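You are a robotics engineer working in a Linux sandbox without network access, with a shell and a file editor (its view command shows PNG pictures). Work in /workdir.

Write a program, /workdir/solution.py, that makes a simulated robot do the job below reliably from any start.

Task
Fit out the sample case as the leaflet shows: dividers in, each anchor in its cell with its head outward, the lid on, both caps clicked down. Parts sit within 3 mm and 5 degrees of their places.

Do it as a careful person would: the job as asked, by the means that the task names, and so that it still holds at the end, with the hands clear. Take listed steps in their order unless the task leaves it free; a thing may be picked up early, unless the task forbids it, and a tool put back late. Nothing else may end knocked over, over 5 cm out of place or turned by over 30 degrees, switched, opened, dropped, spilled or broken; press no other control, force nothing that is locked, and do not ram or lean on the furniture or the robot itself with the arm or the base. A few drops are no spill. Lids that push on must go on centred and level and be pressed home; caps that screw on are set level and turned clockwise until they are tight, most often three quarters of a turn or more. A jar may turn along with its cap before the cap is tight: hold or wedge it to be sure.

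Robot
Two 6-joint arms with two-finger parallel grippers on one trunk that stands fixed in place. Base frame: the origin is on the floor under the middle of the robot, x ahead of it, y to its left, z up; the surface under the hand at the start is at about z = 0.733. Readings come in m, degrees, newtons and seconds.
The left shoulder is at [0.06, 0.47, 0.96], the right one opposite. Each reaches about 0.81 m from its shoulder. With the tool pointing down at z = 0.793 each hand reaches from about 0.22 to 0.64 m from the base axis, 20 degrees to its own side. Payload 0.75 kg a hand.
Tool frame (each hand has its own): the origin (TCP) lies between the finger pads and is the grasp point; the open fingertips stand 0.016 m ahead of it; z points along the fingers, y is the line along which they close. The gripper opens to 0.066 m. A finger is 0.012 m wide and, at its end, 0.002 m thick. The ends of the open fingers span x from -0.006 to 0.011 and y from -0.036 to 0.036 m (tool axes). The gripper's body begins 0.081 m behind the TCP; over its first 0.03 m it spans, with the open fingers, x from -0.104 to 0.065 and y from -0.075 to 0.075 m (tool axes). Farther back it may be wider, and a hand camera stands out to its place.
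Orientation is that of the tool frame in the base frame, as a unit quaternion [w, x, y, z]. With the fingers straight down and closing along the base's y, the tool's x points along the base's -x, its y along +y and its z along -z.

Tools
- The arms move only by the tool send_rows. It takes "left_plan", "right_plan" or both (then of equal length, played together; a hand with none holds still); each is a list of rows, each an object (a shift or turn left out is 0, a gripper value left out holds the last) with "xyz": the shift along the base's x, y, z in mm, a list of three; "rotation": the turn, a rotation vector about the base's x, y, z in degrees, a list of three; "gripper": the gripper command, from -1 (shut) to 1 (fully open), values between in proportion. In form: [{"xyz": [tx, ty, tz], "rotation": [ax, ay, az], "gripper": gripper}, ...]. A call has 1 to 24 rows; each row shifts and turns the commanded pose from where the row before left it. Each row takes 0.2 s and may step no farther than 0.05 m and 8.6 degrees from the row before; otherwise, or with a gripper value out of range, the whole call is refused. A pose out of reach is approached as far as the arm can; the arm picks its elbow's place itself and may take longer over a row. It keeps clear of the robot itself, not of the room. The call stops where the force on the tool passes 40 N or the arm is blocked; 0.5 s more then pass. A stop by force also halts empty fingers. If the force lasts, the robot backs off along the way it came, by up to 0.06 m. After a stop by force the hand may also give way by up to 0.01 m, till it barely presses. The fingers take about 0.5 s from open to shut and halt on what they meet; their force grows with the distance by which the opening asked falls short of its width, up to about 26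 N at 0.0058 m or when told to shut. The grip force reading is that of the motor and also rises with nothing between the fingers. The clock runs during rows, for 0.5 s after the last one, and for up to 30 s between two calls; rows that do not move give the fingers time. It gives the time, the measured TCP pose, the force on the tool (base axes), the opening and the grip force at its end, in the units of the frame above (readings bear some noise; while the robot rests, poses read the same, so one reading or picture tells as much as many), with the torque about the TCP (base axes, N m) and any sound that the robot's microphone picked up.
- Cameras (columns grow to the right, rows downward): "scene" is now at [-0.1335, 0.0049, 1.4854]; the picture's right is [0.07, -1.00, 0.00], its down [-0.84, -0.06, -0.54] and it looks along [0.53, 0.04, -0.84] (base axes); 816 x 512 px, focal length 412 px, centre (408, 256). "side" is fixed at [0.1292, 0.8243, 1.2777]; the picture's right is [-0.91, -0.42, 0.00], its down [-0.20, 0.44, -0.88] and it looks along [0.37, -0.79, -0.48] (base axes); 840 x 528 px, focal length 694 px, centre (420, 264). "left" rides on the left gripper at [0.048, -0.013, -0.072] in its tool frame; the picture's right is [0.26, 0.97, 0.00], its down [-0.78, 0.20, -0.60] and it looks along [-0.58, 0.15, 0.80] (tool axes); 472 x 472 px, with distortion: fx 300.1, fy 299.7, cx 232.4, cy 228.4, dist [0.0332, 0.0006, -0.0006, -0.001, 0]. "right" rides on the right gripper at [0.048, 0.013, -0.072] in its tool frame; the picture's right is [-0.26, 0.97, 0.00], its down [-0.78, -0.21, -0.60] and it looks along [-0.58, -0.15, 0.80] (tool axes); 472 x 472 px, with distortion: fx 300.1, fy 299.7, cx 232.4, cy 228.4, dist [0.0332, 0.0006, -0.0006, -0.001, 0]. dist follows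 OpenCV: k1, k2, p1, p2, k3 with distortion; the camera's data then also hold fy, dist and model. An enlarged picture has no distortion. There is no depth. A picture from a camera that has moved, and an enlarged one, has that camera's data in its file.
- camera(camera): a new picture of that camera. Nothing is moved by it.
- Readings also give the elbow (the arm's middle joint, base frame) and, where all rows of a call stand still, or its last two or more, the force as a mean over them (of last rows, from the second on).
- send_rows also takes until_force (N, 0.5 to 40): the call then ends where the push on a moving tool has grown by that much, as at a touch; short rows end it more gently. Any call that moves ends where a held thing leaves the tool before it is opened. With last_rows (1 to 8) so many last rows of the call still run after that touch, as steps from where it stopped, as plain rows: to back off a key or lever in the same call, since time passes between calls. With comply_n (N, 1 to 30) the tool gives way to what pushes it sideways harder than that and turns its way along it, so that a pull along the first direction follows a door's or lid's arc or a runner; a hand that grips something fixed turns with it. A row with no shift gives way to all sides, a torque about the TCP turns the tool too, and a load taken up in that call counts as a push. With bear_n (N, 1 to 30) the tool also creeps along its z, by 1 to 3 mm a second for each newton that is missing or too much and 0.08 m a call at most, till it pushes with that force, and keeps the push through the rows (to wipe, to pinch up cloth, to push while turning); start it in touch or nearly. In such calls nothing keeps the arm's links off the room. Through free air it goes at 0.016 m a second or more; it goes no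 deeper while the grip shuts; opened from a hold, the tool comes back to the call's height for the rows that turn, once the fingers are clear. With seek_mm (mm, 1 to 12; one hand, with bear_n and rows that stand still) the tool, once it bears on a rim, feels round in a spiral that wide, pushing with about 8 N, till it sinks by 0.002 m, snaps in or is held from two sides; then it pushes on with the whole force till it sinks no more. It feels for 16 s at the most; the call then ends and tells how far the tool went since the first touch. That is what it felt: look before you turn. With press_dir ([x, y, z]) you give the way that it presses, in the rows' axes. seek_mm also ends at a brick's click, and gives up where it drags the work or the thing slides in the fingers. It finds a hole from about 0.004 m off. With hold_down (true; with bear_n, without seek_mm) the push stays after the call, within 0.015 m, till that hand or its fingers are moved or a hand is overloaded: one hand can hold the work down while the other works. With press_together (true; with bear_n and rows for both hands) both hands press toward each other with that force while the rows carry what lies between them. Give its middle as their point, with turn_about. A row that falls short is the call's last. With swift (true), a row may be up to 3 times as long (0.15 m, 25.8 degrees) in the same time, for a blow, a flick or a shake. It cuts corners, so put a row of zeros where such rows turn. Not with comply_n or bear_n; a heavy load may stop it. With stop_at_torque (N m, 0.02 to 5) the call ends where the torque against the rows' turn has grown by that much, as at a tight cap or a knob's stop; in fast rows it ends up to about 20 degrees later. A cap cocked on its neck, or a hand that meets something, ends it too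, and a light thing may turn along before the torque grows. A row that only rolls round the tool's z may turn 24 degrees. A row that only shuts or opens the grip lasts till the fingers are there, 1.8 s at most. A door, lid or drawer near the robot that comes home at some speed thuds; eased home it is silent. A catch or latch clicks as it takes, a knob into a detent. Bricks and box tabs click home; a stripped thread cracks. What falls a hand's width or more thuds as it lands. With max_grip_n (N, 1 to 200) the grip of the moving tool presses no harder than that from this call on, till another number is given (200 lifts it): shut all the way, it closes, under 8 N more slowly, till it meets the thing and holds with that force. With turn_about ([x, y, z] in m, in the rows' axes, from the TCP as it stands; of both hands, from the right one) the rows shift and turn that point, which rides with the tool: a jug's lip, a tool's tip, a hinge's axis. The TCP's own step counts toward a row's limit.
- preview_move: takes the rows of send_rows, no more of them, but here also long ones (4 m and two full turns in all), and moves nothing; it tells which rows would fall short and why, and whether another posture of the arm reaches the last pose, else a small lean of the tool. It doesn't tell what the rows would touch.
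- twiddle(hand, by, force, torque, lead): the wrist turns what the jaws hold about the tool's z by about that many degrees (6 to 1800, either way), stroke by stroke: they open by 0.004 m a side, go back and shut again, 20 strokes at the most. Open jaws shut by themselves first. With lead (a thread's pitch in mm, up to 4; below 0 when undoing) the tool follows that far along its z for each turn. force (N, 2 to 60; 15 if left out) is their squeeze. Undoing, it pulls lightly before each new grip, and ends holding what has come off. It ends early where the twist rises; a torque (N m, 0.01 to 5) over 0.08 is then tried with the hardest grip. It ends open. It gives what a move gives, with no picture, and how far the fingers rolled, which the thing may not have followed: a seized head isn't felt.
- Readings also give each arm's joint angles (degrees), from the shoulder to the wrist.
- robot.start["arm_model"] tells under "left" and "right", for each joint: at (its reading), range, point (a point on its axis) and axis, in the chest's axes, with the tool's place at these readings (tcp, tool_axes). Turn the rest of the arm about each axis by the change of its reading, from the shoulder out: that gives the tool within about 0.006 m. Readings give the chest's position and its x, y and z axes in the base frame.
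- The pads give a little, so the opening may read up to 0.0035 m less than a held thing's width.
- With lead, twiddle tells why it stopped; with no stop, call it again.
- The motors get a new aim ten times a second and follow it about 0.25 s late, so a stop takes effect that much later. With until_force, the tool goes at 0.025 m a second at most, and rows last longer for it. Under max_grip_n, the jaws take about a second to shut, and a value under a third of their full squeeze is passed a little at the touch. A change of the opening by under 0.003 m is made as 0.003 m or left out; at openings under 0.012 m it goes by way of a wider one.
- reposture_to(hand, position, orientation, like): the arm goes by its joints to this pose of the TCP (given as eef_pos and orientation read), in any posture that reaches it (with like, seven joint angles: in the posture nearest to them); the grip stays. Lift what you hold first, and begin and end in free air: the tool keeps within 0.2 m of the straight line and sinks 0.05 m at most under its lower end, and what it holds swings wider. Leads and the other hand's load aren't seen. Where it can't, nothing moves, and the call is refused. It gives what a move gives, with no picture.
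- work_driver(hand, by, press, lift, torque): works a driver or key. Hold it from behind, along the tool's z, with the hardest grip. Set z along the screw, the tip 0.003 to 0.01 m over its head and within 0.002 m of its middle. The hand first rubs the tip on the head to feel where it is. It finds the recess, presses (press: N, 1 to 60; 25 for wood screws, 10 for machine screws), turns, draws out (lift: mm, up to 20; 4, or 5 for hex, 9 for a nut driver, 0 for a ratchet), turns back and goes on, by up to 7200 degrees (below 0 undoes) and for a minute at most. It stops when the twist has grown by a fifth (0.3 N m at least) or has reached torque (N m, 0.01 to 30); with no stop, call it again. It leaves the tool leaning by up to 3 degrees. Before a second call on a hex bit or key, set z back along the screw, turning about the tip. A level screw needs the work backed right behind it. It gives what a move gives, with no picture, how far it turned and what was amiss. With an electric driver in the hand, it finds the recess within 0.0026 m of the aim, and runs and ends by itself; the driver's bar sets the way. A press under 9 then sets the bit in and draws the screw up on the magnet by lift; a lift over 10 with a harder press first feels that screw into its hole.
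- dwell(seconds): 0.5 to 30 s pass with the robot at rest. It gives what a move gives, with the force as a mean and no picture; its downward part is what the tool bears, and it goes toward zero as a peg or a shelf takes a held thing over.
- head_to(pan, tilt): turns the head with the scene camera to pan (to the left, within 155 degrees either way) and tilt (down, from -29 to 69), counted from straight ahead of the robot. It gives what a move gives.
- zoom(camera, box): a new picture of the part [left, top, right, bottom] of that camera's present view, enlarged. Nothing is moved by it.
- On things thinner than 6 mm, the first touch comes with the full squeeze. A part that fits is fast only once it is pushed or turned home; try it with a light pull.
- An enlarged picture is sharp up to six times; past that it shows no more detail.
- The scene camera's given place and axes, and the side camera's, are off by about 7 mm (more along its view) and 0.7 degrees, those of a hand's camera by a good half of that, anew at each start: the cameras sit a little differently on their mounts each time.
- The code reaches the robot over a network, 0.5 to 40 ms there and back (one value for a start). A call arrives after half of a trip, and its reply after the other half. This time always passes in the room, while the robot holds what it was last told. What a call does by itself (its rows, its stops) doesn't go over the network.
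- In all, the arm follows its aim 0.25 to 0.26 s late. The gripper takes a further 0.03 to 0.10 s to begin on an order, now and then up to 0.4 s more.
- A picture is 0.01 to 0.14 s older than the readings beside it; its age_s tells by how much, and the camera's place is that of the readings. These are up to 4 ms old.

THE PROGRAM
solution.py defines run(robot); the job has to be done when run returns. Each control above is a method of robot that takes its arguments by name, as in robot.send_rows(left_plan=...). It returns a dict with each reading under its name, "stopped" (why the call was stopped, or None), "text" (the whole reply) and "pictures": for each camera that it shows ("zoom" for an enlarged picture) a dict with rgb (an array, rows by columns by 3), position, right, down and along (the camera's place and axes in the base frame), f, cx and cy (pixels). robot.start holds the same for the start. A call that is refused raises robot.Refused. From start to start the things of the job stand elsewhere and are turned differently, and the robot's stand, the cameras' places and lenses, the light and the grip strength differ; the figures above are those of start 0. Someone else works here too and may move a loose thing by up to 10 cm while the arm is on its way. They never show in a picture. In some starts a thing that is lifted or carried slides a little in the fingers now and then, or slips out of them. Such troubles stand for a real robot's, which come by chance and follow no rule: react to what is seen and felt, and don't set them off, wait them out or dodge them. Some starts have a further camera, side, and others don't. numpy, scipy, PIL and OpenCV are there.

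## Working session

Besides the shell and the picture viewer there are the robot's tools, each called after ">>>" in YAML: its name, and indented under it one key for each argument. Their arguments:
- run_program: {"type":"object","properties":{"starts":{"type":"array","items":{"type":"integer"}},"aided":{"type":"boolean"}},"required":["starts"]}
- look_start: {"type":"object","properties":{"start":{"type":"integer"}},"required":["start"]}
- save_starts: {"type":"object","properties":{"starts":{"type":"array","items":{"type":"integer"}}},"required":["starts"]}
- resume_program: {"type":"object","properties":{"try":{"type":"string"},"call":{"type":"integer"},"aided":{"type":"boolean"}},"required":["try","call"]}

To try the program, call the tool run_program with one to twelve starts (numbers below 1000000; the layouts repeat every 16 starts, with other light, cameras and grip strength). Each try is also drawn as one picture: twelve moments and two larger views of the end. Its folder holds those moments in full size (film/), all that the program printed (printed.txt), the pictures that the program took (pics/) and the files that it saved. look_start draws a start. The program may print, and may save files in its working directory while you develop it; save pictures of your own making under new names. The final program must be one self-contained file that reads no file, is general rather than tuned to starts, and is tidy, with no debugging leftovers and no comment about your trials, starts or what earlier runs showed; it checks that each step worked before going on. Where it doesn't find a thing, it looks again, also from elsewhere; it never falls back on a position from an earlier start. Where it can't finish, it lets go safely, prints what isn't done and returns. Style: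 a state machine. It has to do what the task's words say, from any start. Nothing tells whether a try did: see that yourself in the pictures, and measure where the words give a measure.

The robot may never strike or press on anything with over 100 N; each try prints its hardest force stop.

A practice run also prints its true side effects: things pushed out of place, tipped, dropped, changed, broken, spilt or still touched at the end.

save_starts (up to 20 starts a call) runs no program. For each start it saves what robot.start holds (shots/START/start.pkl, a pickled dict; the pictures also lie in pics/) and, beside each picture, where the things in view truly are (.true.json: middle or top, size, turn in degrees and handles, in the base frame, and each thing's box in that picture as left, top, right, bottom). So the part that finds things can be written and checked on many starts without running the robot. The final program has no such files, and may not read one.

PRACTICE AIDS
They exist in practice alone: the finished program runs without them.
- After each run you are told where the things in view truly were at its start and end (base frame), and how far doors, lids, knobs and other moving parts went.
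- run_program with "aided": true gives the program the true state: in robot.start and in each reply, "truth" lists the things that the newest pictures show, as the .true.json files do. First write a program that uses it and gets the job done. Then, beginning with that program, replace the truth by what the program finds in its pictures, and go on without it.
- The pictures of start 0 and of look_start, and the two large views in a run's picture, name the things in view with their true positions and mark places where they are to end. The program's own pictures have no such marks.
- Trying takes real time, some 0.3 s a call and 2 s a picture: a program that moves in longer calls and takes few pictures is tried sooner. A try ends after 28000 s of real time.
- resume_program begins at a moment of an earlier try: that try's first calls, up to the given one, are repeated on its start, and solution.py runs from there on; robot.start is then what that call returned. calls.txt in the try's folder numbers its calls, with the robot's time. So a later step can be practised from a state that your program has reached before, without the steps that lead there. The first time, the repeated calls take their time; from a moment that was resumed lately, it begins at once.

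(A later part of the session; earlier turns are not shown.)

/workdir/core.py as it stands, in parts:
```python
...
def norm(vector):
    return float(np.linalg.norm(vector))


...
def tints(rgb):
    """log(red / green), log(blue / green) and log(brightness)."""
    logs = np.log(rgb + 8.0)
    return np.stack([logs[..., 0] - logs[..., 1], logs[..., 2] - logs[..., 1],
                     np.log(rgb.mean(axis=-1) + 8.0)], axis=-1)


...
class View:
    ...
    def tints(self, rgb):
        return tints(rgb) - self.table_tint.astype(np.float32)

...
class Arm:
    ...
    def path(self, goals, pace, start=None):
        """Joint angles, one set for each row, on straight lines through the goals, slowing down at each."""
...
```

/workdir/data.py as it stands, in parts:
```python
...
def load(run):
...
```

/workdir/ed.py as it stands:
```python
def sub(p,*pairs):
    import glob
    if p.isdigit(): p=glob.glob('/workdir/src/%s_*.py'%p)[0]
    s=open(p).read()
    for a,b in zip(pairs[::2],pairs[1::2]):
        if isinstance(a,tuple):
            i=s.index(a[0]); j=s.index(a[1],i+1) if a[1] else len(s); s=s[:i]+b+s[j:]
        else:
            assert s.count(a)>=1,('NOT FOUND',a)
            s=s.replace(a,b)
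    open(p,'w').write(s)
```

```bash
cd /workdir && cat src/70_parts.py && sed -n 60,110p src/30_vision.py
```

```text
# ---------------------------------------------------------------------------------------------- parts

HALF_TURN = turn(z=np.pi)
QUARTER_TURNS = [turn(z=k * np.pi / 2) for k in range(4)]
SLIDES = [spread(x=-5), spread(x=5)]
CELL_LEANS = (0, -9, 9, -17, 17, -24, 24, -32)  # degrees by which a hand may lean along a cell
ANY_COLOUR = range(WOOD, PAPER)

Grasp = collections.namedtuple("Grasp", "pose width gap cost")
Grasp.__doc__ = "The hand's pose in a part's frame, the part's width there, the opening to come with, and a handicap."


def pinch(point, yaw, lean=0, depth=3.0):
    """The hand's pose with its fingertips a little past a point, leaning about the line along which it closes.

    The angles are in degrees.
    """
    return shift(*point) @ downward(yaw * DEG, lean * DEG) @ shift(z=depth) @ inverse(PINCH)


def perches_on(heights, half_length):
    """The steps that lift each end of a part by one of the heights."""
    return [spread(z=(a + b) / 2, ry=(a - b) / (2 * half_length) / DEG) for a in heights for b in heights]


class Part(Body):
    """A thing on the table. Its pose counts only while it is found, and so is the thing that it lies in.

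    pattern, height and turns tell how to search an overview for it, and lies how it may rest on a spot found so.
    seats are the poses in the case in which it is where it belongs; entry is the height over a seat at which it
    begins to go in, and slack how far the fingers open to leave it there.
    play is how far a look may correct its pose, and twist how far it may have rolled between the fingers.
    strays are the ways in which it may have shifted unseen, and perches those in which it may have stuck over its seat.
    """

    pattern, height, turns, lies = None, 0, 36, [np.eye(4)]
    seats, symmetries, entry, slack = [], [np.eye(4)], 0, 14
    play, twist, strays, perches = spread(0.5, 0.5, rz=0.5), spread(), SLIDES, []

    def __init__(self, name, shape):
        super().__init__(name, shape)
        self.found = False
        self.bounds = Shape([(UNKNOWN, box(*zip(shape.low, shape.high)))]).wireframe(15)

    def known(self):
        return all(frame.found for frame in self.lineage() if isinstance(frame, Part))

    def middle(self):
        return apply(self.world(), (self.shape.low + self.shape.high) / 2)

    def corners(self, margin=0.0):
        return apply(self.world(), box(*zip(self.shape.low - margin, self.shape.high + margin)))

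    def ends(self):
        """The points of the part that must be right when it goes into its seat."""
        return np.array([[self.shape.low[0], 0, 0], [self.shape.high[0], 0, 0]])

    def miss(self, seat):
        """How far the ends of a part that lies in the case are from their places in a seat."""
        return min((apply(self.pose, self.ends()) - apply(seat @ symmetry, self.ends())
                    for symmetry in self.symmetries), key=norm)

    def in_case(self):
        return isinstance(self.parent, Case) and self.found

    def sits_in(self, seat):
        return self.in_case() and np.abs(self.miss(seat)).max() < 2.6

    def seated(self):
        return any(self.sits_in(seat) for seat in self.seats)

    def stance(self):
        """The frame in which its grasps are given."""
        return self.world()

    def grasps(self, final):
        """The ways to take it: for putting it into its seat if final, else for setting it down elsewhere."""
        return []

    def suits(self, plan):
        """Whether a plan still holds after a closer look."""
        return True

    def hand_at(self, grasp):
        return self.stance() @ grasp.pose

    def hand_for(self, target, hand, final):
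        """Where a hand that holds the part has to go so that the part comes to a target."""
        return target @ inverse(self.world()) @ hand


class Leaflet(Part):
    pattern = [(ANY_COLOUR, [patch(222, 40)])]
    lies = [turn(z=k * np.pi / 2) @ shift(x=-40) for k in (-1, 1)]


class Case(Part):
    pattern, height, lies = [((FELT,), [patch(CASE_X - 14, CASE_Y - 14)])], 21, QUARTER_TURNS

    def grasps(self, final):
        spots = [((x, k * (CASE_Y - WALL / 2)), 0) for x in (-80, -50, -20, 20, 50, 80) for k in (-1, 1)]
        spots += [((k * (CASE_X - WALL / 2), y), 90) for y in (-66, -38, 38, 66) for k in (-1, 1)]
        return [Grasp(pinch((*point, RIM - depth), yaw + flip, lean), WALL, gap, abs(lean) / 100 + cost)
                for point, yaw in spots for flip in (0, 180) for lean in (0, -12, 12, -25, 25, -38)
                for depth, gap, cost in ((15, 26, 0), (5, 18, 1.5))]

    @staticmethod
    def viewpoints():
        """The poses of an open hand in which its camera looks into all the cells."""
        return [Grasp(side @ shift(55 - 5.5 * lean, 0, 290) @ downward(0, lean * DEG), 0, FULL_GAP, abs(lean) / 100)
                for side in (np.eye(4), HALF_TURN) for lean in (0, 10, -10, -20)]

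    @staticmethod
    def distances(points):
        """How far points of the case's frame lie outside its outline, seen from above."""
        sizes = np.abs(points[..., :2])
        return np.minimum(*[np.linalg.norm(np.maximum(sizes - half, 0), axis=-1)
                            for half in ([CASE_X, CASE_Y], [PIN_X + 9, 12])])


class Rack(Part):
    pattern = [((RED,), [patch(CROSS_HALF, 9, y=-52)]), ((WHITE,), [patch(LONG_HALF, 48, y=13)])]
    height, lies = 22, QUARTER_TURNS


class Divider(Part):
    symmetries, entry = [np.eye(4), HALF_TURN], RIM - FLOOR
    play = spread(0.5, 0.1, rx=0.3, rz=0.05)

    def __init__(self, rack, slot):
        self.cross = slot == 0
        if self.cross:
            super().__init__("cross divider", divider_shape(RED, CROSS_HALF, GROOVES, True))
            self.seats = [shift(z=FLOOR) @ turn(z=np.pi / 2)]
        else:
            super().__init__(f"long divider {slot}", divider_shape(WHITE, LONG_HALF, (0.0,), False))
            self.seats = [shift(y=y, z=FLOOR) for y in GROOVES]
        self.pose, self.parent, self.found = shift(y=RACK_PITCH * (slot - 2), z=RACK_FLOOR), rack, True
        self.perches = perches_on((0, 8, 16, 24, 30), self.shape.high[0])

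    def grasps(self, final):
        return [Grasp(pinch((x, 0, DIVIDER_HEIGHT - 11), yaw, lean), 3, 17, abs(lean) / 60 + abs(x) / 100)
                for x in ((0, -36, 36) if self.cross else (-20, 20, -40, 40))
                for yaw in (0, 180) for lean in (0, -10, 10, -20, 20, -30)]


class Anchor(Part):
    height, turns = 10, 24
    entry, slack = RIM - FLOOR, 3.2
    perches = [spread(y=y, z=z, ry=k * z) for y in (-4, 4) for z, k in ((0, 0), (10, -1), (10, 1))]

    # The rolls, in degrees, in which it is sought. It is set aside with the first and seated with the last:
    # a hook that lies flat would roll away at the least jolt, so it gets its heavy side turned down.
    ROLLS = {"eye": (0, -60, 60, 0), "hook": (-55, 0, -180, -125, -90)}

    FLAT = 30  # the roll from one flat of the washer's rim, on which it can rest, to the next
    HEAD = box(range(24, 49), range(-13, 14), [0])  # the points at which the kinds differ

    def __init__(self, metal, head):
        super().__init__(f"{METAL_NAME[metal]} {head} anchor", anchor_shape(metal, head))
        self.metal, self.pattern = metal, [((metal,), [patch(46, 4.5)])]
        self.round, self.lopsided, rolls = head not in self.ROLLS, head == "hook", self.ROLLS.get(head, [0])
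        self.play, self.twist = spread(0.5, 0.5, rx=0 if self.round else 1, rz=0.5), spread(rx=4 * self.lopsided)
        self.strays = SLIDES + [spread(y=y, rx=0 if self.round else -5 * y) for y in (-5, 5)]
        self.waist = min(0, WASHER_AT[head] - 21)  # where it is best taken
        self.shank = WASHER_AT[head] - 16 - self.waist  # how much nearer to the head it can be taken
        self.lies = [side @ lying_anchor(head, roll)
                     for roll in dict.fromkeys(rolls) for side in (np.eye(4), HALF_TURN)]
        outward = turn(z=np.pi * (CELL_X[metal] < 0))
        self.seats = [shift(CELL_X[metal], CELL_Y[head], FLOOR) @ outward @ lying_anchor(head, rolls[-1])]

    def sits_in(self, seat):
        return self.in_case() and np.all(np.abs(self.miss(seat)) < [9, 13, 5])

    def off_centre(self):
        """How far it lies from the middle of its cell, along the cell and across it."""
        return self.miss(self.seats[0]).mean(axis=0)[:2]

    def stance(self):
        return self.world() @ turn(x=-roll_of(self.world()))

    def to_roll(self, target):
        """By how many degrees it is to be rolled on its way to a target, so that it lands there without rolling."""
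        angle = 0 if self.round else wrap(roll_of(target) - roll_of(self.world())) / DEG
        return angle if self.lopsided else self.FLAT * round(angle / self.FLAT)

    def suits(self, plan):
        tilt = np.arctan2(plan.grasp.pose[1, 2], -plan.grasp.pose[2, 2]) / DEG
        return not (plan.final and self.lopsided) or abs(tilt + self.to_roll(plan.target)) < 9

    def grasps(self, final):
        """The hand may be tilted about the anchor's axis: to get at it, or to roll it on the way."""
        to_roll = self.to_roll((self.seats if final else self.lies)[0])
        if not final:
            ways = (0, -20, self.shank), range(-54, 37, 6), range(-45, 46, 5)
        elif self.round:
            ways = [0], CELL_LEANS, (0, -self.FLAT, self.FLAT)
        else:
            ways = [0], CELL_LEANS, [np.clip(-to_roll, -37, 37)] if abs(to_roll) < 41 else []
        return [Grasp(turn(x=tilt * DEG) @ pinch((self.waist + x, 0, 0), yaw, lean, 3.5 - abs(tilt) / 30),
                      2 * SLEEVE_RADIUS, 30 - abs(tilt) / 4,
                      abs(lean) / 100 + max(abs(tilt), abs(tilt + to_roll)) / 30 + abs(x) / 60)
                for yaw, x, lean, tilt in itertools.product((0, 180), *ways)]

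    def touches(self):
        """The ways to put the fingertips on top of it."""
        return [Grasp(pinch((self.waist, 0, SLEEVE_RADIUS + 5 * np.sin(abs(lean) * DEG)), yaw, lean, 0),
                      0, 3.5, abs(lean) / 40) for yaw in (0, 180) for lean in CELL_LEANS]

    def hand_for(self, target, hand, final):
        """The anchor is rolled on from its target as far as it takes to spare the hand a needless or a great tilt.

        A hook will roll back by itself, so it is shifted as well.
        """
        grasp = inverse(self.world()) @ hand
        tilt = wrap(roll_of(target) - np.arctan2(-grasp[1, 2], -grasp[2, 2]))
        limit = 0 if final or self.round else 30 * DEG
        roll = np.clip(tilt, -limit, limit) - tilt
        way = np.cross(target[:3, 0], UP) * np.clip(roll * self.lies[0][2, 3], -2, 2) * self.lopsided
        return shift(*way) @ target @ turn(x=roll) @ grasp


class Lid(Part):
    pattern = [((RED,), [patch(LID_X, 2, y=k * (LID_Y - 4)) for k in (-1, 1)]
                + [patch(2, LID_Y, x=k * (LID_X - 4)) for k in (-1, 1)])]
    height, turns = 3, 90
    pane = Shape([(UNKNOWN, box((0.5 - LID_X, LID_X - 0.5), (0.5 - LID_Y, LID_Y - 0.5), (0.5, LID_PANE - 0.1)))])
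    seats, symmetries, entry, slack = [shift(z=RIM)], [np.eye(4), HALF_TURN], PIN_TOP - RIM, 18
    perches = perches_on((0, PIN_TOP - RIM), PIN_X)

    def grasps(self, final):
        ways = [(90, 2 * HANDLE_X, 32, 0), (0, 2 * HANDLE_Y, FULL_GAP, 1)]
        return [Grasp(pinch((0, 0, HANDLE_TOP - 9), yaw + flip, lean), width, gap, cost + abs(lean) / 60)
                for yaw, width, gap, cost in ways for flip in (0, 180) for lean in range(-48, 37, 6)]


class Cap(Part):
    pattern, height, turns = [((BLACK,), [lathe([(0, 8)], 2)])], 10, 1
    seats = [shift(x=k * PIN_X, z=RIM + LID_PANE) for k in (-1, 1)]
    symmetries, entry = [turn(z=yaw * DEG) for yaw in range(0, 360, 30)], PIN_TOP - RIM - LID_PANE
    play, perches = spread(0.5, 0.5), [spread(z=z) for z in (0, 5, 10)]

    def ends(self):
        return np.array([[0, 0, 0], [0, 0, 10]])

    def sits_in(self, seat):
        return self.in_case() and np.all(np.abs(self.miss(seat)) < [3.5, 3.5, 9])

    def grasps(self, final):
        return [Grasp(pinch((0, 0, 10), yaw, lean), 2 * CAP_RADIUS, 36, abs(lean) / 50)
                for yaw in range(0, 360, 15) for lean in ((0, -12, 12, -24) if final else range(-55, 41, 5))]

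    def touches(self):
        """The ways to put the fingertips on top of it."""
        return [Grasp(pinch((0, 0, CAP_HEIGHT), yaw, lean, depth=0), 0, 0, abs(lean) / 15)
                for yaw in range(0, 360, 15) for lean in (0, -10, 10, -20, 20)]



    def __init__(self, name, picture, pose, parent=None):
        super().__init__(pose, parent)
        self.name, self.f = name, picture["f"]
        self.centre = np.array([picture["cx"], picture["cy"]])
        self.size = np.array(picture["rgb"].shape[1::-1])
        self.table_tint = None

    def box_around(self, points):
        """The part of the camera's full view that holds the points, or None if they are out of view."""
        local = apply(inverse(self.world()), points)
        pixels = local[:, :2] / np.maximum(local[:, 2:], 10) * self.f + self.centre
        low, high = np.maximum(pixels.min(axis=0), 0), np.minimum(pixels.max(axis=0), self.size)
        if np.any(high <= low):
            return None
        half = self.size * np.max(np.r_[(high - low) / self.size, 1 / 6]) / 2
        middle = np.clip((low + high) / 2, half, self.size - half)
        return [int(round(v)) for v in np.r_[middle - half, middle + half]]


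def given_pose(picture):
    """The camera's pose in the base frame, as the robot tells it."""
    axes = np.column_stack([picture["right"], picture["down"], picture["along"]])
    return pose_of(np.array(picture["position"]) * 1000, Rotation.from_matrix(axes).as_matrix())


class View:
    """A picture without distortion, and the camera that took it."""

    def __init__(self, camera, picture):
        self.camera, self.f = camera, picture["f"]
        self.centre = np.array([picture["cx"], picture["cy"]]) - 0.5
        self.rgb = cv2.GaussianBlur(np.asarray(picture["rgb"], np.float32), (0, 0), 0.7)
        self.size = np.array(self.rgb.shape[1::-1])
        self.table_tint = camera.table_tint = self.find_table_tint(camera.table_tint)

    def find_table_tint(self, guess):
        """The commonest green of the picture, or the green that is nearest to the guess."""
        tint = tints(cv2.resize(self.rgb, None, fx=0.125, fy=0.125, interpolation=cv2.INTER_AREA)).reshape(-1, 3)
        tint = tint[(np.abs(tint[:, 0] + tint[:, 1] + 0.21) < 0.09) & (tint[:, 0] < 0.03) & (tint[:, 2] > np.log(45))]
        if guess is None:
            guesses = np.vstack([[-0.1, -0.1, np.log(120)], tint[::8]])
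            guess = guesses[np.argmax((np.linalg.norm(guesses[:, None, :2] - tint[:, :2], axis=2) < 0.02).sum(axis=1))]
        for radius in (0.05, 0.03):
            near = np.linalg.norm(tint[:, :2] - guess[:2], axis=1) < radius
            if near.sum() > 60:
                guess = np.median(tint[near], axis=0)
        return guess

    def tints(self, rgb):
        return tints(rgb) - self.table_tint.astype(np.float32)
```

```bash
cd /workdir && cat src/60_arm.py
```

```text
# ----------------------------------------------------------------------------------------------- arms

PINCH = shift(5.4, 0, FINGERTIP)  # the point between the fingertips, in the tool's frame
MAX_CORRECTION = spread(2.5, 2.5, 2.5, 0.8, 0.8, 0.8)  # how far a hand may be from where its calibration puts it
FIRST_GAIN = 0.9  # the share of a miss that is made up for while the commanded pose is known only roughly


class Setback(Exception):
    """A step has not worked out."""


class Link:
    """The robot's controls, its latest readings, and how many caps it has heard click home and not pop off."""

    def __init__(self, robot):
        self.robot, self.readings, self.clicks = robot, robot.start, 0

    def act(self, control, **arguments):
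        try:
            self.readings = getattr(self.robot, control)(**arguments)
        except self.robot.Refused as refusal:
            raise Setback(f"{control} was refused: {refusal}") from refusal
        heard = str(self.readings.get("heard"))
        self.clicks += heard.count("snap") + heard.count("click") - heard.count("pop")
        return self.readings

    def picture(self, camera, part=None):
        """A picture without distortion of a camera's whole view, or of a part of it."""
        height, width = self.robot.start["pictures"][camera]["rgb"].shape[:2]
        return self.robot.zoom(camera=camera, box=part or [0, 0, width, height])["pictures"]["zoom"]


class Drive:
    """Takes an arm's joints to given angles in spite of their sag and friction."""

    FRICTION = np.array([0.23, 0.71, 0.41, 0.07, 0.06, 0.30]) * DEG
    STIFFNESS = np.array([43, 265, 227, 10, 37, 10]) * 1000  # N mm per radian

    def __init__(self, link, side):
        self.link, self.side, self.chain = link, side, Chain(link.robot.start, side)
        self.command, self.gain = self.command_for(self.joints()), FIRST_GAIN

    def reading(self, name):
        return np.array(self.link.readings[f"{self.side}_{name}"])

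    def pose(self):
        return pose_of(self.reading("eef_pos") * 1000,
                       Rotation.from_quat(np.roll(self.reading("orientation"), -1)).as_matrix())

    def joints(self):
        return self.chain.refine(self.pose(), self.reading("joint angles")[JOINTS] * DEG)

    def command_for(self, joints, heading=0.0):
        """The pose to ask for so that the joints, coming along with the given signs, stop at these angles."""
        pose, rates = self.chain.forward(joints)
        hand = WRIST_BEHIND * np.cross(rates[3:].T, pose[:3, 2])[:, 2] / 300
        wrist = rates[2] / 300 - hand
        sag = [0, 0.833 * wrist[1] - 0.342 * wrist[2] + 0.103 * hand[1] - 0.175,
               0.601 * wrist[2] + 0.442 * hand[2] + 0.06, 0.74 * hand[3], 0, 0]
        return self.chain.forward(joints + np.array(sag) * DEG + heading * self.FRICTION)[0]

    def rows_to(self, command):
        step, self.command = difference(command, self.command), command
        count = int(max(norm(step[:3]) / 48, norm(step[3:]) / (8.4 * DEG))) + 1
        return [{"xyz": (step[:3] / count).tolist(), "rotation": (step[3:] / count / DEG).tolist()}
                for _ in range(count)]

    def rows_along(self, path):
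        reached, heading, rows = self.joints(), np.zeros(6), []
        for joints in path:
            moving = np.abs(joints - reached) > 0.03 * DEG
            heading, reached = np.where(moving, np.sign(joints - reached), heading), np.where(moving, joints, reached)
            rows += self.rows_to(self.command_for(joints, heading))
        return rows

    def send(self, rows, **options):
        """Plays the rows. Where they end early, the commanded pose is known only roughly afterwards."""
        for first in range(0, len(rows), 24):
            reply = self.link.act("send_rows", **{f"{self.side}_plan": rows[first:first + 24]}, **options)
            reason = reply["stopped"] or ("out of reach" if "out of reach" in reply["text"] else None)
            if reason:
                self.command, self.gain = self.pose(), FIRST_GAIN
                raise Setback(f"the {self.side} arm stopped: {reason}")

    def trim(self, wanted):
        """Learns from the miss at the end of a move through free air."""
        miss = difference(self.pose(), self.chain.forward(wanted)[0])
        limit = spread(16, 16, 16, 3, 3, 3) * self.gain ** 2
        self.command = moved(self.command, np.clip(miss * self.gain, -limit, limit))
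        self.gain = max(0.25, self.gain * 0.7)


class Arm:
    """An arm with its hand and camera, steered in the table's frame."""

    def __init__(self, link, side):
        self.link, self.side, self.sign = link, side, 1 if side == "left" else -1
        self.drive = Drive(link, side)
        self.calibration, self.correction = Calibration(self.drive.chain), np.zeros(6)
        self.hand, self.forearm = Body("hand", palm_shape()), Body("forearm", forearm_shape())
        self.fingers = [Body("finger", finger_shape(k, UNKNOWN, 1.0), parent=self.hand) for k in (-1, 1)]
        self.bodies = [self.hand, self.forearm] + self.fingers
        picture = link.picture(side)
        self.camera = Camera(side, picture, inverse(self.drive.pose()) @ given_pose(picture), self.hand)
        self.plan, self.grip, self.calibrated = None, Frame(PINCH, self.hand), False
        self.update()

    @property
    def chain(self):
        return self.calibration.chain

    @property
    def gap(self):
        return float(self.drive.reading("finger_gap")) * 1000

    @property
    def held(self):
        return self.plan.part if self.plan else None

    def feels(self, width):
        """Whether the shut fingers have stopped on something that wide."""
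        return max(0.8, width - 4.5) < self.gap < width + 2

    def pinches(self):
        return self.gap > 0.8 and self.drive.reading("finger_force") > 5

    def update(self):
        self.hand.pose = moved(self.chain.forward(self.drive.joints())[0], self.correction)
        for k, finger in zip((-1, 1), self.fingers):
            finger.pose = shift(y=k * self.gap / 2)
        wrist = wrist_of(self.hand.pose)
        back = unit(self.drive.reading("elbow") * 1000 - USUAL_TABLE_HEIGHT * UP - wrist)
        self.forearm.pose = shift(*wrist) @ turn(z=bearing(back)) @ turn(y=-np.arcsin(back[2]))

    def seen_at(self, covariance):
        """Takes over the hand's pose as just fitted, as far as the joints' readings allow.

        With a covariance, in the hand's axes, the pose is trusted enough to learn from it.
        """
        joints, axes = self.drive.joints(), block_diag(self.hand.pose[:3, :3], self.hand.pose[:3, :3])
        if covariance is not None:
            self.calibration.learn(joints, self.hand.pose, axes @ covariance @ axes.T)
        miss, grip = difference(self.hand.pose, self.chain.forward(joints)[0]), self.grip.world()
        self.correction = miss / max(1, np.abs(miss / MAX_CORRECTION).max())
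        self.update()
        self.grip.place(grip, self.hand)

    def view(self, points=None):
        """The whole view of the hand's camera, or a close-up of some points."""
        part = None if points is None else self.camera.box_around(points)
        return View(self.camera, self.link.picture(self.side, part))

    def within_reach(self, pose):
        """The pose, drawn toward the shoulder if the arm would have to stretch out for it."""
        inward = unit((self.chain.shoulder - wrist_of(pose)) * [1, 1, 0])
        return shift(*inward * max(0, self.chain.stretch(pose) - 594)) @ pose

    def path(self, goals, pace, start=None):
        """Joint angles, one set for each row, on straight lines through the goals, slowing down at each."""
        path = [self.drive.joints() if start is None else self.chain.solve(start)]
        for goal in (moved(goal, -self.correction) for goal in goals):
            first, last = path[-1], self.chain.solve(goal)
            origin = self.chain.forward(first)[0]
            way = difference(goal, origin)
            count = int(max(norm(way[:3]) / pace, max(norm(way[3:]), abs(last - first)[5]) / (5.5 * DEG))) + 2
            for share in (1 - np.cos(np.pi * np.arange(1, count) / count)) / 2:
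                joints = first + (last - first) * share
                pose = pose_of(origin[:3, 3] + way[:3] * share, self.chain.forward(joints)[0][:3, :3])
                path.append(self.chain.solve(pose) if self.chain.stretch(pose) < 595 else joints)
            path.append(last)
        return path[1:]

    def level_stops(self, start, end, depth=2):
        """Waypoints between two poses, with which a leaning hand does not tip its load as it turns."""
        axes = self.chain.forward((self.chain.solve(start) + self.chain.solve(end)) / 2)[0][:3, :3]
        tip = np.cross(axes @ unit(start[2, :3] + end[2, :3]), UP)
        middle = self.within_reach(pose_of((start + end)[:3, 3] / 2, rotation(unit(tip) * np.arcsin(norm(tip))) @ axes))
        if not depth or norm(tip) < 0.1 or self.chain.strain(middle) > 1.5:
            return []
        return [*self.level_stops(start, middle, depth - 1), middle, *self.level_stops(middle, end, depth - 1)]

    def go(self, *goals, gap=None, pace=28, free=True):
        """Moves the hand through the goals, by about pace mm a row. free tells that it will touch nothing."""
        path = self.path(goals, pace)
        rows = self.drive.rows_along(path) + [{}, {}]
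        if gap is not None:
            rows[0]["gripper"] = 2 * gap / FULL_GAP - 1
        self.play(rows)
        if free:
            self.drive.trim(path[-1])

    def is_at(self, goal, points, tolerance):
        """Whether points of the hand's frame are within the tolerance (level, upright) of their places at the goal."""
        miss = apply(self.hand.pose, points) - apply(goal, points)
        return np.linalg.norm(miss[:, :2], axis=1).max() < tolerance[0] and np.abs(miss[:, 2]).max() < tolerance[1]

    def settle(self, goal, points, tolerance):
        """Goes to a goal nearby, with a few more tries if the readings show a miss."""
        for _ in range(4):
            self.go(goal, pace=6)
            if self.is_at(goal, points, tolerance):
                return
        if not self.is_at(goal, [PINCH[:3, 3]], np.add(tolerance, 5)):
            raise Setback(f"the {self.side} hand is held back")

    def press(self, force):
        """Presses straight down with the fingertips, by about force N, and eases off."""
        joints = self.drive.joints()
        pose, rates = self.drive.chain.forward(joints)
        give = rates.T @ np.r_[-UP, np.cross(pose[:3, :3] @ PINCH[:3, 3], -UP)] / Drive.STIFFNESS
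        forces = np.linspace(0, force, int(force / 2.5) + 2)
        for stroke, heading in ((forces, np.sign(give)), (forces[::-2], 0.0), ([0], 0.0)):
            self.play([row for step in stroke
                       for row in self.drive.rows_to(self.drive.command_for(joints + give * step, heading))] + [{}])

    def dipped(self, joints, depth):
        """The joint angles after the shoulder alone has lowered the hand by that much."""
        return joints - np.eye(6)[1] * depth / self.chain.forward(joints)[1][2, 1]

    def stroke(self, depth, way):
        """Dips the fingertips and sweeps them along a short level way.

        The shoulder alone dips and the wrist alone sweeps, so the other joints' friction does not spoil the way.
        """
        start = self.drive.joints()
        pose, rates = self.chain.forward(start)
        sweep = np.r_[0, 0, 0, np.linalg.solve(rates[3:, 3:], np.cross(pose[:3, 2], way) / (WRIST_BEHIND + FINGERTIP))]
        down = self.dipped(start, depth)
        self.play(self.drive.rows_along([*np.linspace(start, down, 5), down, *np.linspace(down, down + sweep, 6)]))

    def ease_off(self):
        """Lifts the fingertips slowly off what they have stroked."""
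        pressing, clear = (self.dipped(self.drive.joints(), depth) for depth in (2, -7))
        self.play(self.drive.rows_along([pressing, *np.linspace(pressing, clear, 17)]) + [{}, {}])

    def hold(self, plan):
        """From now on the plan's part moves with the hand, by way of the grip, in which it may slide."""
        self.plan, self.grip.pose = plan, PINCH
        plan.part.place(plan.part.world(), self.grip)

    def rise(self, height):
        goal = self.within_reach(raised(self.hand.pose, height))
        self.go(goal, pace=8, free=False)
        shortfall = goal[2, 3] - self.hand.pose[2, 3]
        if shortfall > (height - 3 if self.held else height / 2):
            raise Setback(f"the {self.side} hand does not come free")
        if abs(shortfall) > 4:
            self.drive.gain = FIRST_GAIN

    def set_gap(self, gap):
        self.play([{"gripper": min(2 * gap / FULL_GAP - 1, 1)}, {}])

    def play(self, rows, **options):
        try:
            self.drive.send(rows, **options)
        finally:
            self.update()

    def park_pose(self):
        """Out of the way, with the camera looking across the table between the open fingers."""
        return shift(290, self.sign * 520, 300) @ downward(self.sign * 108 * DEG)

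    def find_camera(self, views):
        """Measures where the camera sits on the hand, from how it sees the fingers before different backgrounds."""
        fingers = [Body("finger", finger_shape(k, BLACK), shift(y=k * self.gap / 2), self.hand) for k in (-1, 1)]
        given, results = self.camera.pose, []
        for offset in sorted(itertools.product((0, -11, 11, -22, 22), (0, -11, 11, -22, 22), (0, -14, 14)), key=norm):
            self.camera.pose = given @ shift(*offset)
            Fit(views, fingers, fingers, {self.camera: spread(8, 8, 8)}, 12)
            fit = Fit(views, fingers, fingers, {self.camera: spread(3, 3, 3, 0.17, 0.17, 0.17)}, 4)
            results.append((fit.share(), self.camera.pose))
            if fit.share() > 0.65:
                break
        share, self.camera.pose = max(results, key=first)
        if share < 0.25:
            self.camera.pose = given
            raise Setback(f"the {self.side} camera does not see the fingers")
```

```bash
cd /workdir && cat > tmp/t52.py <<'EOF'
import sys,glob; sys.path.insert(0,'/workdir')
from core import *; import data
def small(rgb):
    tint = tints(cv2.resize(np.float32(rgb), None, fx=0.125, fy=0.125, interpolation=cv2.INTER_AREA)).reshape(-1, 3)
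    return tint[tint[:,2]>np.log(45)]
def new(tint,guess):
    if guess is None:
        purple = tint[:, 0] + tint[:, 1]
        guesses = tint[purple < np.percentile(purple, 5) + 0.06][::8]
        guess = guesses[np.argmax((np.linalg.norm(guesses[:, None, :2] - tint[:, :2], axis=2) < 0.02).sum(axis=1))]
    for radius in (0.05, 0.03):
        near = np.linalg.norm(tint[:, :2] - guess[:2], axis=1) < radius
        if near.sum() > 60: guess = np.median(tint[near], axis=0)
    return guess
def old(tint,guess):
    tint = tint[(np.abs(tint[:, 0] + tint[:, 1] + 0.21) < 0.09) & (tint[:, 0] < 0.03)]
    for radius in (0.05, 0.03):
        near = np.linalg.norm(tint[:, :2] - guess[:2], axis=1) < radius
        if near.sum() > 60: guess = np.median(tint[near], axis=0)
    return guess
for d in sorted(glob.glob('runs/041*'))[:12]:
    log,P=data.load(d)
    for c,k in (('scene',0),('left',1),('right',1)):
        T=[small(data.pic(o)['rgb']) for o in P if o['cam']==c][k:]
        if not T: continue
        g0=new(T[0],None); a=b=g0; A=[];Bb=[];C=[]
        for t in T:
            a=new(t,a); b=old(t,b); A.append(a); Bb.append(b); C.append(new(t,g0))
        A,Bb,C=map(np.array,(A,Bb,C))
        print(d[-8:],c,len(T),g0.round(2),'drift',np.abs(A-g0).max(0).round(2),'new-old',np.abs(A-Bb).max(0).round(2),'fixed-old',np.abs(C-Bb).max(0).round(2))
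EOF
./py tmp/t52.py
```

```text
start136 scene 118 [-0.05 -0.13  4.74] drift [0.01 0.01 0.14] new-old [0. 0. 0.] fixed-old [0. 0. 0.]
start136 left 6 [-0.09 -0.13  4.67] drift [0.   0.01 0.12] new-old [0. 0. 0.] fixed-old [0. 0. 0.]
start136 right 51 [ 0.14 -0.25  4.74] drift [0.01 0.   0.14] new-old [0.01 0.   0.14] fixed-old [0.01 0.   0.14]
start137 scene 283 [-0.07 -0.12  4.74] drift [0.01 0.01 0.21] new-old [0. 0. 0.] fixed-old [0. 0. 0.]
start137 left 198 [-0.09 -0.13  4.85] drift [0.03 0.02 0.51] new-old [0. 0. 0.] fixed-old [0.02 0.01 0.2 ]
start137 right 168 [-0.09 -0.11  4.77] drift [0.03 0.05 0.57] new-old [0. 0. 0.] fixed-old [0.03 0.06 0.57]
start138 scene 290 [-0.06 -0.12  4.63] drift [0.01 0.01 0.14] new-old [0. 0. 0.] fixed-old [0. 0. 0.]
start138 left 217 [-0.06 -0.14  4.77] drift [0.02 0.02 0.34] new-old [0. 0. 0.] fixed-old [0.02 0.02 0.34]
start138 right 187 [-0.05 -0.11  4.77] drift [0.03 0.04 0.4 ] new-old [0.02 0.02 0.45] fixed-old [0.03 0.04 0.41]
start139 scene 289 [-0.11 -0.14  4.94] drift [0.01 0.01 0.15] new-old [0. 0. 0.] fixed-old [0.   0.   0.02]
start139 left 223 [-0.09 -0.16  4.73] drift [0.02 0.03 0.36] new-old [0. 0. 0.] fixed-old [0.02 0.03 0.33]
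start139 right 178 [-0.13 -0.13  4.97] drift [0.04 0.04 0.48] new-old [0.   0.   0.04] fixed-old [0.05 0.05 0.33]
start140 scene 285 [-0.1  -0.11  4.43] drift [0.02 0.01 0.27] new-old [0. 0. 0.] fixed-old [0. 0. 0.]
start140 left 209 [-0.1 -0.1  4.7] drift [0.03 0.02 0.61] new-old [0. 0. 0.] fixed-old [0.04 0.02 0.52]
start140 right 183 [-0.03 -0.13  4.7 ] drift [0.03 0.06 0.47] new-old [0.01 0.01 0.09] fixed-old [0.05 0.07 0.25]
start141 scene 259 [-0.1  -0.14  4.82] drift [0.01 0.01 0.16] new-old [0. 0. 0.] fixed-old [0. 0. 0.]
start141 left 184 [-0.08 -0.15  4.9 ] drift [0.03 0.02 0.41] new-old [0. 0. 0.] fixed-old [0.03 0.02 0.24]
start141 right 160 [-0.11 -0.13  4.85] drift [0.05 0.07 0.33] new-old [0. 0. 0.] fixed-old [0.05 0.08 0.27]
start142 scene 277 [-0.08 -0.09  4.33] drift [0.01 0.01 0.29] new-old [0. 0. 0.] fixed-old [0.   0.   0.01]
start142 left 196 [-0.03 -0.13  4.68] drift [0.05 0.02 0.33] new-old [0.03 0.01 0.5 ] fixed-old [0.03 0.01 0.5 ]
start142 right 177 [-0.08 -0.09  4.56] drift [0.04 0.04 0.71] new-old [0.   0.   0.13] fixed-old [0.04 0.04 0.63]
start143 scene 255 [-0.05 -0.17  4.66] drift [0.01 0.01 0.17] new-old [0. 0. 0.] fixed-old [0. 0. 0.]
start143 left 187 [-0.05 -0.19  4.57] drift [0.02 0.03 0.33] new-old [0. 0. 0.] fixed-old [0.02 0.02 0.33]
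start143 right 158 [-0.03 -0.19  4.77] drift [0.03 0.06 0.44] new-old [0. 0. 0.] fixed-old [0.03 0.07 0.39]
start144 scene 330 [-0.08 -0.1   4.61] drift [0.01 0.02 0.29] new-old [0. 0. 0.] fixed-old [0. 0. 0.]
start144 left 259 [-0.05 -0.13  4.82] drift [0.02 0.02 0.36] new-old [0. 0. 0.] fixed-old [0.02 0.02 0.34]
start144 right 223 [-0.09 -0.07  4.82] drift [0.06 0.05 0.45] new-old [0.01 0.02 0.13] fixed-old [0.06 0.06 0.39]
start145 scene 264 [-0.12 -0.1   4.97] drift [0.01 0.02 0.14] new-old [0. 0. 0.] fixed-old [0. 0. 0.]
start145 left 194 [-0.09 -0.1   5.03] drift [0.02 0.02 0.35] new-old [0.   0.   0.01] fixed-old [0.01 0.01 0.21]
start145 right 172 [-0.07 -0.09  5.14] drift [0.06 0.04 0.3 ] new-old [0.03 0.03 0.47] fixed-old [0.06 0.05 0.47]
start146 scene 327 [-0.08 -0.05  4.8 ] drift [0.01 0.01 0.12] new-old [0.01 0.02 0.11] fixed-old [0.01 0.02 0.11]
start146 left 219 [-0.1  -0.04  5.03] drift [0.02 0.02 0.25] new-old [0.01 0.01 0.15] fixed-old [0.02 0.01 0.21]
start146 right 177 [-0.02 -0.11  4.99] drift [0.04 0.05 0.41] new-old [0.02 0.04 0.34] fixed-old [0.05 0.05 0.34]
start147 scene 284 [-0.09 -0.14  4.57] drift [0.02 0.02 0.22] new-old [0. 0. 0.] fixed-old [0. 0. 0.]
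start147 left 210 [-0.08 -0.16  4.79] drift [0.02 0.03 0.49] new-old [0. 0. 0.] fixed-old [0.   0.03 0.23]
start147 right 174 [-0.06 -0.13  4.76] drift [0.04 0.04 0.62] new-old [0.01 0.01 0.07] fixed-old [0.04 0.05 0.55]
```

```bash
cd /workdir && cat > tmp/e.py <<'EOF'
import sys; sys.path.insert(0,'/workdir')
from ed import sub
sub('30','''        self.table_tint = None
''','''        self.first_tint = self.last_tint = None

    def table_tint(self, rgb):
        """In the first picture, the commonest of the greenest tints; later on, the one that is nearest to the last."""
        tint = tints(cv2.resize(rgb, None, fx=0.125, fy=0.125, interpolation=cv2.INTER_AREA)).reshape(-1, 3)
        tint = tint[tint[:, 2] >= min(np.log(45), tint[:, 2].max())]
        purple, guess = tint[:, 0] + tint[:, 1], self.last_tint
        if guess is None:
            guesses = tint[purple < np.percentile(purple, 5) + 0.06][::8]
            counts = (np.linalg.norm(guesses[:, None, :2] - tint[:, :2], axis=2) < 0.02).sum(axis=1)
            self.first_tint = guess = guesses[np.argmax(counts)]
        tint = tint[np.abs(purple - self.first_tint[:2].sum()) < 0.09]
        for radius in (0.05, 0.03):
            near = np.linalg.norm(tint[:, :2] - guess[:2], axis=1) < radius
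            if near.sum() > 60:
                guess = np.median(tint[near], axis=0)
        self.last_tint = guess
        return guess
''',('        self.table_tint = camera.table_tint = self','    def tints(self, rgb):'),'''        self.table_tint = camera.table_tint(self.rgb)

''')
EOF
./py tmp/e.py && grep -n "table_tint" src/* dev.py replay.py mkres.py mock.py | cut -c1-220
```

```text
src/30_vision.py:68:    def table_tint(self, rgb):
src/30_vision.py:111:        self.table_tint = camera.table_tint(self.rgb)
src/30_vision.py:114:        return tints(rgb) - self.table_tint.astype(np.float32)
dev.py:72:    RB.log[-1][2].setdefault('snap', []).append(dict(what=what, frames={n: (f.pose, N.get(id(f.parent)), getattr(f, 'found', None), getattr(f, 'table_tint', None)) for n, f in F.items()},
replay.py:15:        for n, (pose, par, found, tint) in S['frames'].items(): F[n].pose, F[n].parent, F[n].found, F[n].table_tint = pose, F.get(par), found, tint
mkres.py:14:        if tint is not None: F[n].table_tint=tint
```

```bash
cd /workdir && grep -n "def anchor_shape" -B22 -A42 src/20_models.py; cat seated.py; for r in 041 034; do ./py seated.py $r dome; done
```

```text
130-def rack_shape():
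131-    """The rack's slots run along x; the cross divider's slot lies at its -y end."""
132-    pieces = [(RACK, box((-75, 75), (-64, 64), (0, RACK_FLOOR)))]
133-    stops = [-66] + [RACK_PITCH * i for i in range(-2, 3)] + [66]
134-    for x, (a, b) in itertools.product((-60, 60), zip(stops, stops[1:])):
135-        pieces.append((RACK, box((x - 10, x + 10), (a + 2, b - 2), (RACK_FLOOR, RACK_FLOOR + 9))))
136-    return Shape(pieces)
137-
138-
139-def lid_shape():
140-    pieces = [(BLACK, box((-HANDLE_X, HANDLE_X), (-HANDLE_Y, HANDLE_Y), (LID_PANE, HANDLE_TOP)))]
141-    for s in (-1, 1):
142-        pieces.append((RED, box((-LID_X, LID_X), (s * (LID_Y - LID_FRAME), s * LID_Y), (0, LID_HEIGHT))))
143-        pieces += [(RED, box((s * (LID_X - LID_FRAME), s * LID_X), (t * 14, t * LID_Y), (0, LID_HEIGHT)))
144-                   for t in (-1, 1)]
145-    return Shape(pieces)
146-
147-
148-def cap_shape():
149-    return Shape([(BLACK, lathe([(0, CAP_RADIUS), (CAP_HEIGHT - 2.5, CAP_RADIUS), (CAP_HEIGHT, 7)], 2, 32))])
150-
151-
152:def anchor_shape(metal, head):
153-    """An anchor along x, with its middle at the origin and its head toward +x."""
154-    at, tail = WASHER_AT[head], -49.5 if head in ("eye", "hook") else -49.0
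155-    solids = [lathe([(tail, SLEEVE_RADIUS), (tail + 12, 5.5)], 0),
156-              lathe([(tail + 12, SLEEVE_RADIUS), (at, SLEEVE_RADIUS)], 0)]
157-    if head == "countersunk":
158-        solids.append(lathe([(at - 6, SLEEVE_RADIUS), (at, WASHER_RADIUS), (at + 2, WASHER_RADIUS)], 0))
159-    else:
160-        solids += [lathe([(at, WASHER_RADIUS), (at + 2.2, WASHER_RADIUS)], 0),
161-                   lathe([(at + 2.2, 9.0), (at + 10, 9.0)], 0, 12)]
162-    if head == "stud":
163-        solids.append(lathe([(41, 4.7), (47.5, 4.7), (49, 3.5)], 0, 12))
164-    elif head == "dome":
165-        solids.append(lathe([(37, 8), (41, 8), (44, 7.4), (46.6, 5.7), (48.4, 3.1), (49, 0.8)], 0, 12))
166-    elif head != "countersunk":
167-        solids.append(lathe([(20, 3.5), (25, 3.5)], 0, 8))
168-        section = lathe([(0, 3.3)], 0, 10) + [0, -10.5, 0]
169-        angles = np.linspace(-60, 170, 11) if head == "hook" else np.linspace(0, 360, 16)
170-        rings = [apply(shift(x=34.7) @ turn(z=(a + 90) * DEG), section) for a in angles]
171-        solids += [np.vstack(pair) for pair in zip(rings, rings[1:])]
172-    return Shape([(metal, solid) for solid in solids])
173-
174-
175-def lying_anchor(head, roll):
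176-    """The pose of an anchor that rests on its tail and its washer, over the spot under its middle. roll: degrees."""
177-    slope = (WASHER_RADIUS - SLEEVE_RADIUS) / (WASHER_AT[head] + 49)
178-    return shift(z=SLEEVE_RADIUS + 49 * slope) @ turn(y=-np.arctan(slope)) @ turn(x=roll * DEG)
179-
180-
181-def finger_shape(side, colour, margin=0.0):
182-    """A finger in the tool's axes, with the inner edge of its tip at y = 0. Its root is known only roughly."""
183-    def solid(sections, margin):
184-        return np.vstack([box((x0 - margin, x1 + margin), (side * (y0 - margin), side * (y1 + margin)), [FINGERTIP - h])
185-                          for h, x0, x1, y0, y1 in sections])
186-
187-    sections = [(-margin, 0.5, 10.4, 0.0, 2.0), (52, -18.3, 20.8, 5.2, 24.6), (62, -31, 26, 6.0, 31),
188-                (80, -31, 26, 7.5, 31)]
189-    if margin:
190-        return Shape([(colour, solid(sections, margin))])
191-    return Shape([(colour, solid(sections[:2], 0)), (UNKNOWN, solid([(49, *sections[1][1:]), sections[1]], 1.5))])
192-
193-
194-def palm_shape():
import sys,glob,re,numpy as np
rows=[]
for d in sorted(glob.glob(f'runs/{sys.argv[1]}*')):
    L=open(d+'/printed.txt').read().split('\n'); s=None
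    for l in L:
        m=re.search(r'SEAT (\w+ \w+) anchor (\w+) \[(.*)\]',l)
        if m: s=(m[2][0],*map(float,m[3].split()))
        m=re.search(r'(\d+) +\d+ SEATED (\w+ \w+) anchor \[(.*?)\] true (\[(.*)\])?',l)
        if m:
            v=np.array(m[3].split(),float).reshape(2,3).mean(0); t=np.array(m[5].split(),float) if m[5] else v
            rows.append((d[5:],m[1],m[2],s,v[:2].round(1),t[:2]))
T=np.array([r[5] for r in rows]); V=np.array([r[4] for r in rows])
print(len(rows),'true std',T.std(0).round(2),'seen std',V.std(0).round(2),'diff',(T-V).std(0).round(2),'y>2:',(abs(V[:,1])>2).mean().round(2))
for r in rows:
    if abs(r[5][0])>1.7 or abs(r[4][0])>1.5 or len(sys.argv)>2 and re.search(sys.argv[2],r[2]): print(*r)
109 true std [0.8  1.72] seen std [0.59 1.69] diff [0.54 0.47] y>2: 0.21
041_start137 661 gold dome ('l', -1.0, 0.0) [-0.3  0.9] [-0.5  0.9]
041_start137 849 silver dome ('l', 13.0, 0.0) [-0.1 -0.6] [-0.5 -0.9]
041_start138 596 gold dome ('l', 12.0, -30.0) [ 0.6 -2.1] [ 0.2 -2.1]
041_start138 865 silver dome ('l', 13.0, 0.0) [-0.7 -3.8] [-0.6 -3.8]
041_start139 614 gold dome ('l', 4.0, -30.0) [-0.6  0.2] [-0.5  0. ]
041_start139 828 silver dome ('l', 13.0, 0.0) [-0.1  0. ] [-0.5 -0. ]
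041_start140 636 gold dome ('l', 4.0, 0.0) [2.4 4.8] [2.2 4.2]
041_start140 861 silver dome ('l', 13.0, 0.0) [-2.2  5.1] [-2.7  4.8]
041_start141 607 gold dome ('l', 12.0, -30.0) [-0.6  0.2] [-0.5 -1. ]
041_start141 819 silver dome ('l', -4.0, 0.0) [0.3 0.1] [0.5 0. ]
041_start142 582 gold dome ('l', 5.0, 0.0) [0.4 0.2] [1.4 0.2]
041_start142 816 silver dome ('l', 13.0, 0.0) [-0.3 -0.6] [-0.4 -0.2]
041_start143 550 gold dome ('l', -4.0, 0.0) [-0.4 -0.1] [0.  0.3]
041_start143 796 silver dome ('l', -5.0, 0.0) [-0.1  0.6] [-0.5  1. ]
041_start144 689 gold dome ('l', 18.0, -30.0) [1.  3.2] [1.4 3.1]
041_start144 891 silver dome ('l', 13.0, 0.0) [ 0.7 -3. ] [ 0.6 -3. ]
041_start145 579 gold dome ('l', -4.0, 30.0) [-0.2 -0.7] [0.5 0. ]
041_start145 793 silver dome ('l', 4.0, 0.0) [0.7 0.2] [0.5 1. ]
041_start146 709 gold dome ('l', 21.0, 0.0) [-0.6  0.8] [-0.6  1.1]
041_start146 753 gold stud ('l', 13.0, 0.0) [1.6 0.2] [1.3 0.1]
041_start146 987 silver dome ('l', 4.0, 0.0) [ 0.3 -0.2] [-0.5  0.9]
041_start147 643 gold dome ('l', -4.0, 30.0) [0.1 0. ] [0.5 1. ]
041_start147 857 silver dome ('l', 13.0, 0.0) [ 0.5 -0.7] [ 0.5 -1. ]
119 true std [30.18  5.74] seen std [0.61 1.89] diff [30.19  5.24] y>2: 0.28
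034_start124 623 gold dome ('l', 4.0, 0.0) [1.5 0.6] [ 1.9 -0.5]
034_start124 728 silver eye ('l', 14.0, -0.0) [ 0.1 -0.4] [-330.5   44.5]
034_start124 819 silver dome ('l', 13.0, 0.0) [-0.4  4. ] [-0.4  4.4]
034_start125 586 gold dome ('l', 12.0, -28.0) [-0.1 -3.8] [-0.5 -3. ]
034_start125 784 silver dome ('l', 12.0, 15.0) [ 0.  -3.2] [-0.5 -3. ]
034_start126 583 gold dome ('l', 5.0, 0.0) [ 0.9 -0.2] [ 1.  -0.4]
034_start126 817 silver dome ('l', 13.0, 0.0) [ 0.1 -0. ] [-0.9  0.4]
034_start127 553 gold dome ('l', -4.0, 15.0) [-0.3 -3.4] [-0.6 -3.4]
034_start127 767 silver dome ('l', -5.0, 0.0) [ 0.1 -0.8] [-0.3 -0.6]
034_start127 861 silver countersunk ('l', 3.0, 0.0) [-0.8  0.9] [-2.  1.]
034_start128 629 gold dome ('l', -35.0, 15.0) [-0.5  2. ] [0.4 2.1]
034_start128 823 silver dome ('l', 13.0, 0.0) [-0.2  0.1] [-0.5 -0.1]
034_start129 638 gold dome ('l', -4.0, 28.0) [ 0.  -3.4] [ 1.6 -3.9]
034_start129 840 silver dome ('l', 4.0, 0.0) [ 0.5 -0.2] [0.5 1. ]
034_start130 661 gold dome ('l', 21.0, 0.0) [-1.1 -0.2] [-0.5 -0.9]
034_start130 703 gold stud ('l', 21.0, 0.0) [ 2.2 -4.2] [ 2.6 -4.8]
034_start130 944 silver dome ('l', 4.0, 0.0) [0.1 2.1] [0.5 2. ]
034_start131 612 gold dome ('l', -4.0, 28.0) [-0.2  1. ] [0.5 1. ]
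034_start131 841 silver dome ('l', 13.0, 0.0) [-0.6 -0.2] [-0.5 -0. ]
034_start132 605 gold dome ('l', 21.0, 0.0) [1.2 0. ] [1.5 0.1]
034_start132 813 silver dome ('l', 4.0, 0.0) [-1.1  0.1] [-1.5  0.9]
034_start133 622 gold dome ('l', 4.0, 0.0) [0.6 0.1] [ 0.5 -2. ]
034_start133 655 gold stud ('l', 4.0, 0.0) [ 1.8 -2.5] [ 1.8 -2.1]
034_start133 868 silver dome ('l', 13.0, 0.0) [ 0.7 -3.8] [ 0.4 -4. ]
034_start134 499 gold eye ('l', -5.0, -0.0) [ 0.  -0.4] [-1.8 -0.7]
034_start134 599 gold dome ('l', -4.0, 0.0) [-0.1 -0.2] [ 0.2 -0.2]
034_start134 824 silver dome ('l', 12.0, 15.0) [0.9 3.2] [0.2 4.2]
034_start135 627 gold dome ('l', -12.0, 28.0) [-0.2 -3.6] [ 0.6 -3.8]
034_start135 841 silver dome ('l', 4.0, 0.0) [ 0.5 -0.2] [ 0.8 -0.1]
```

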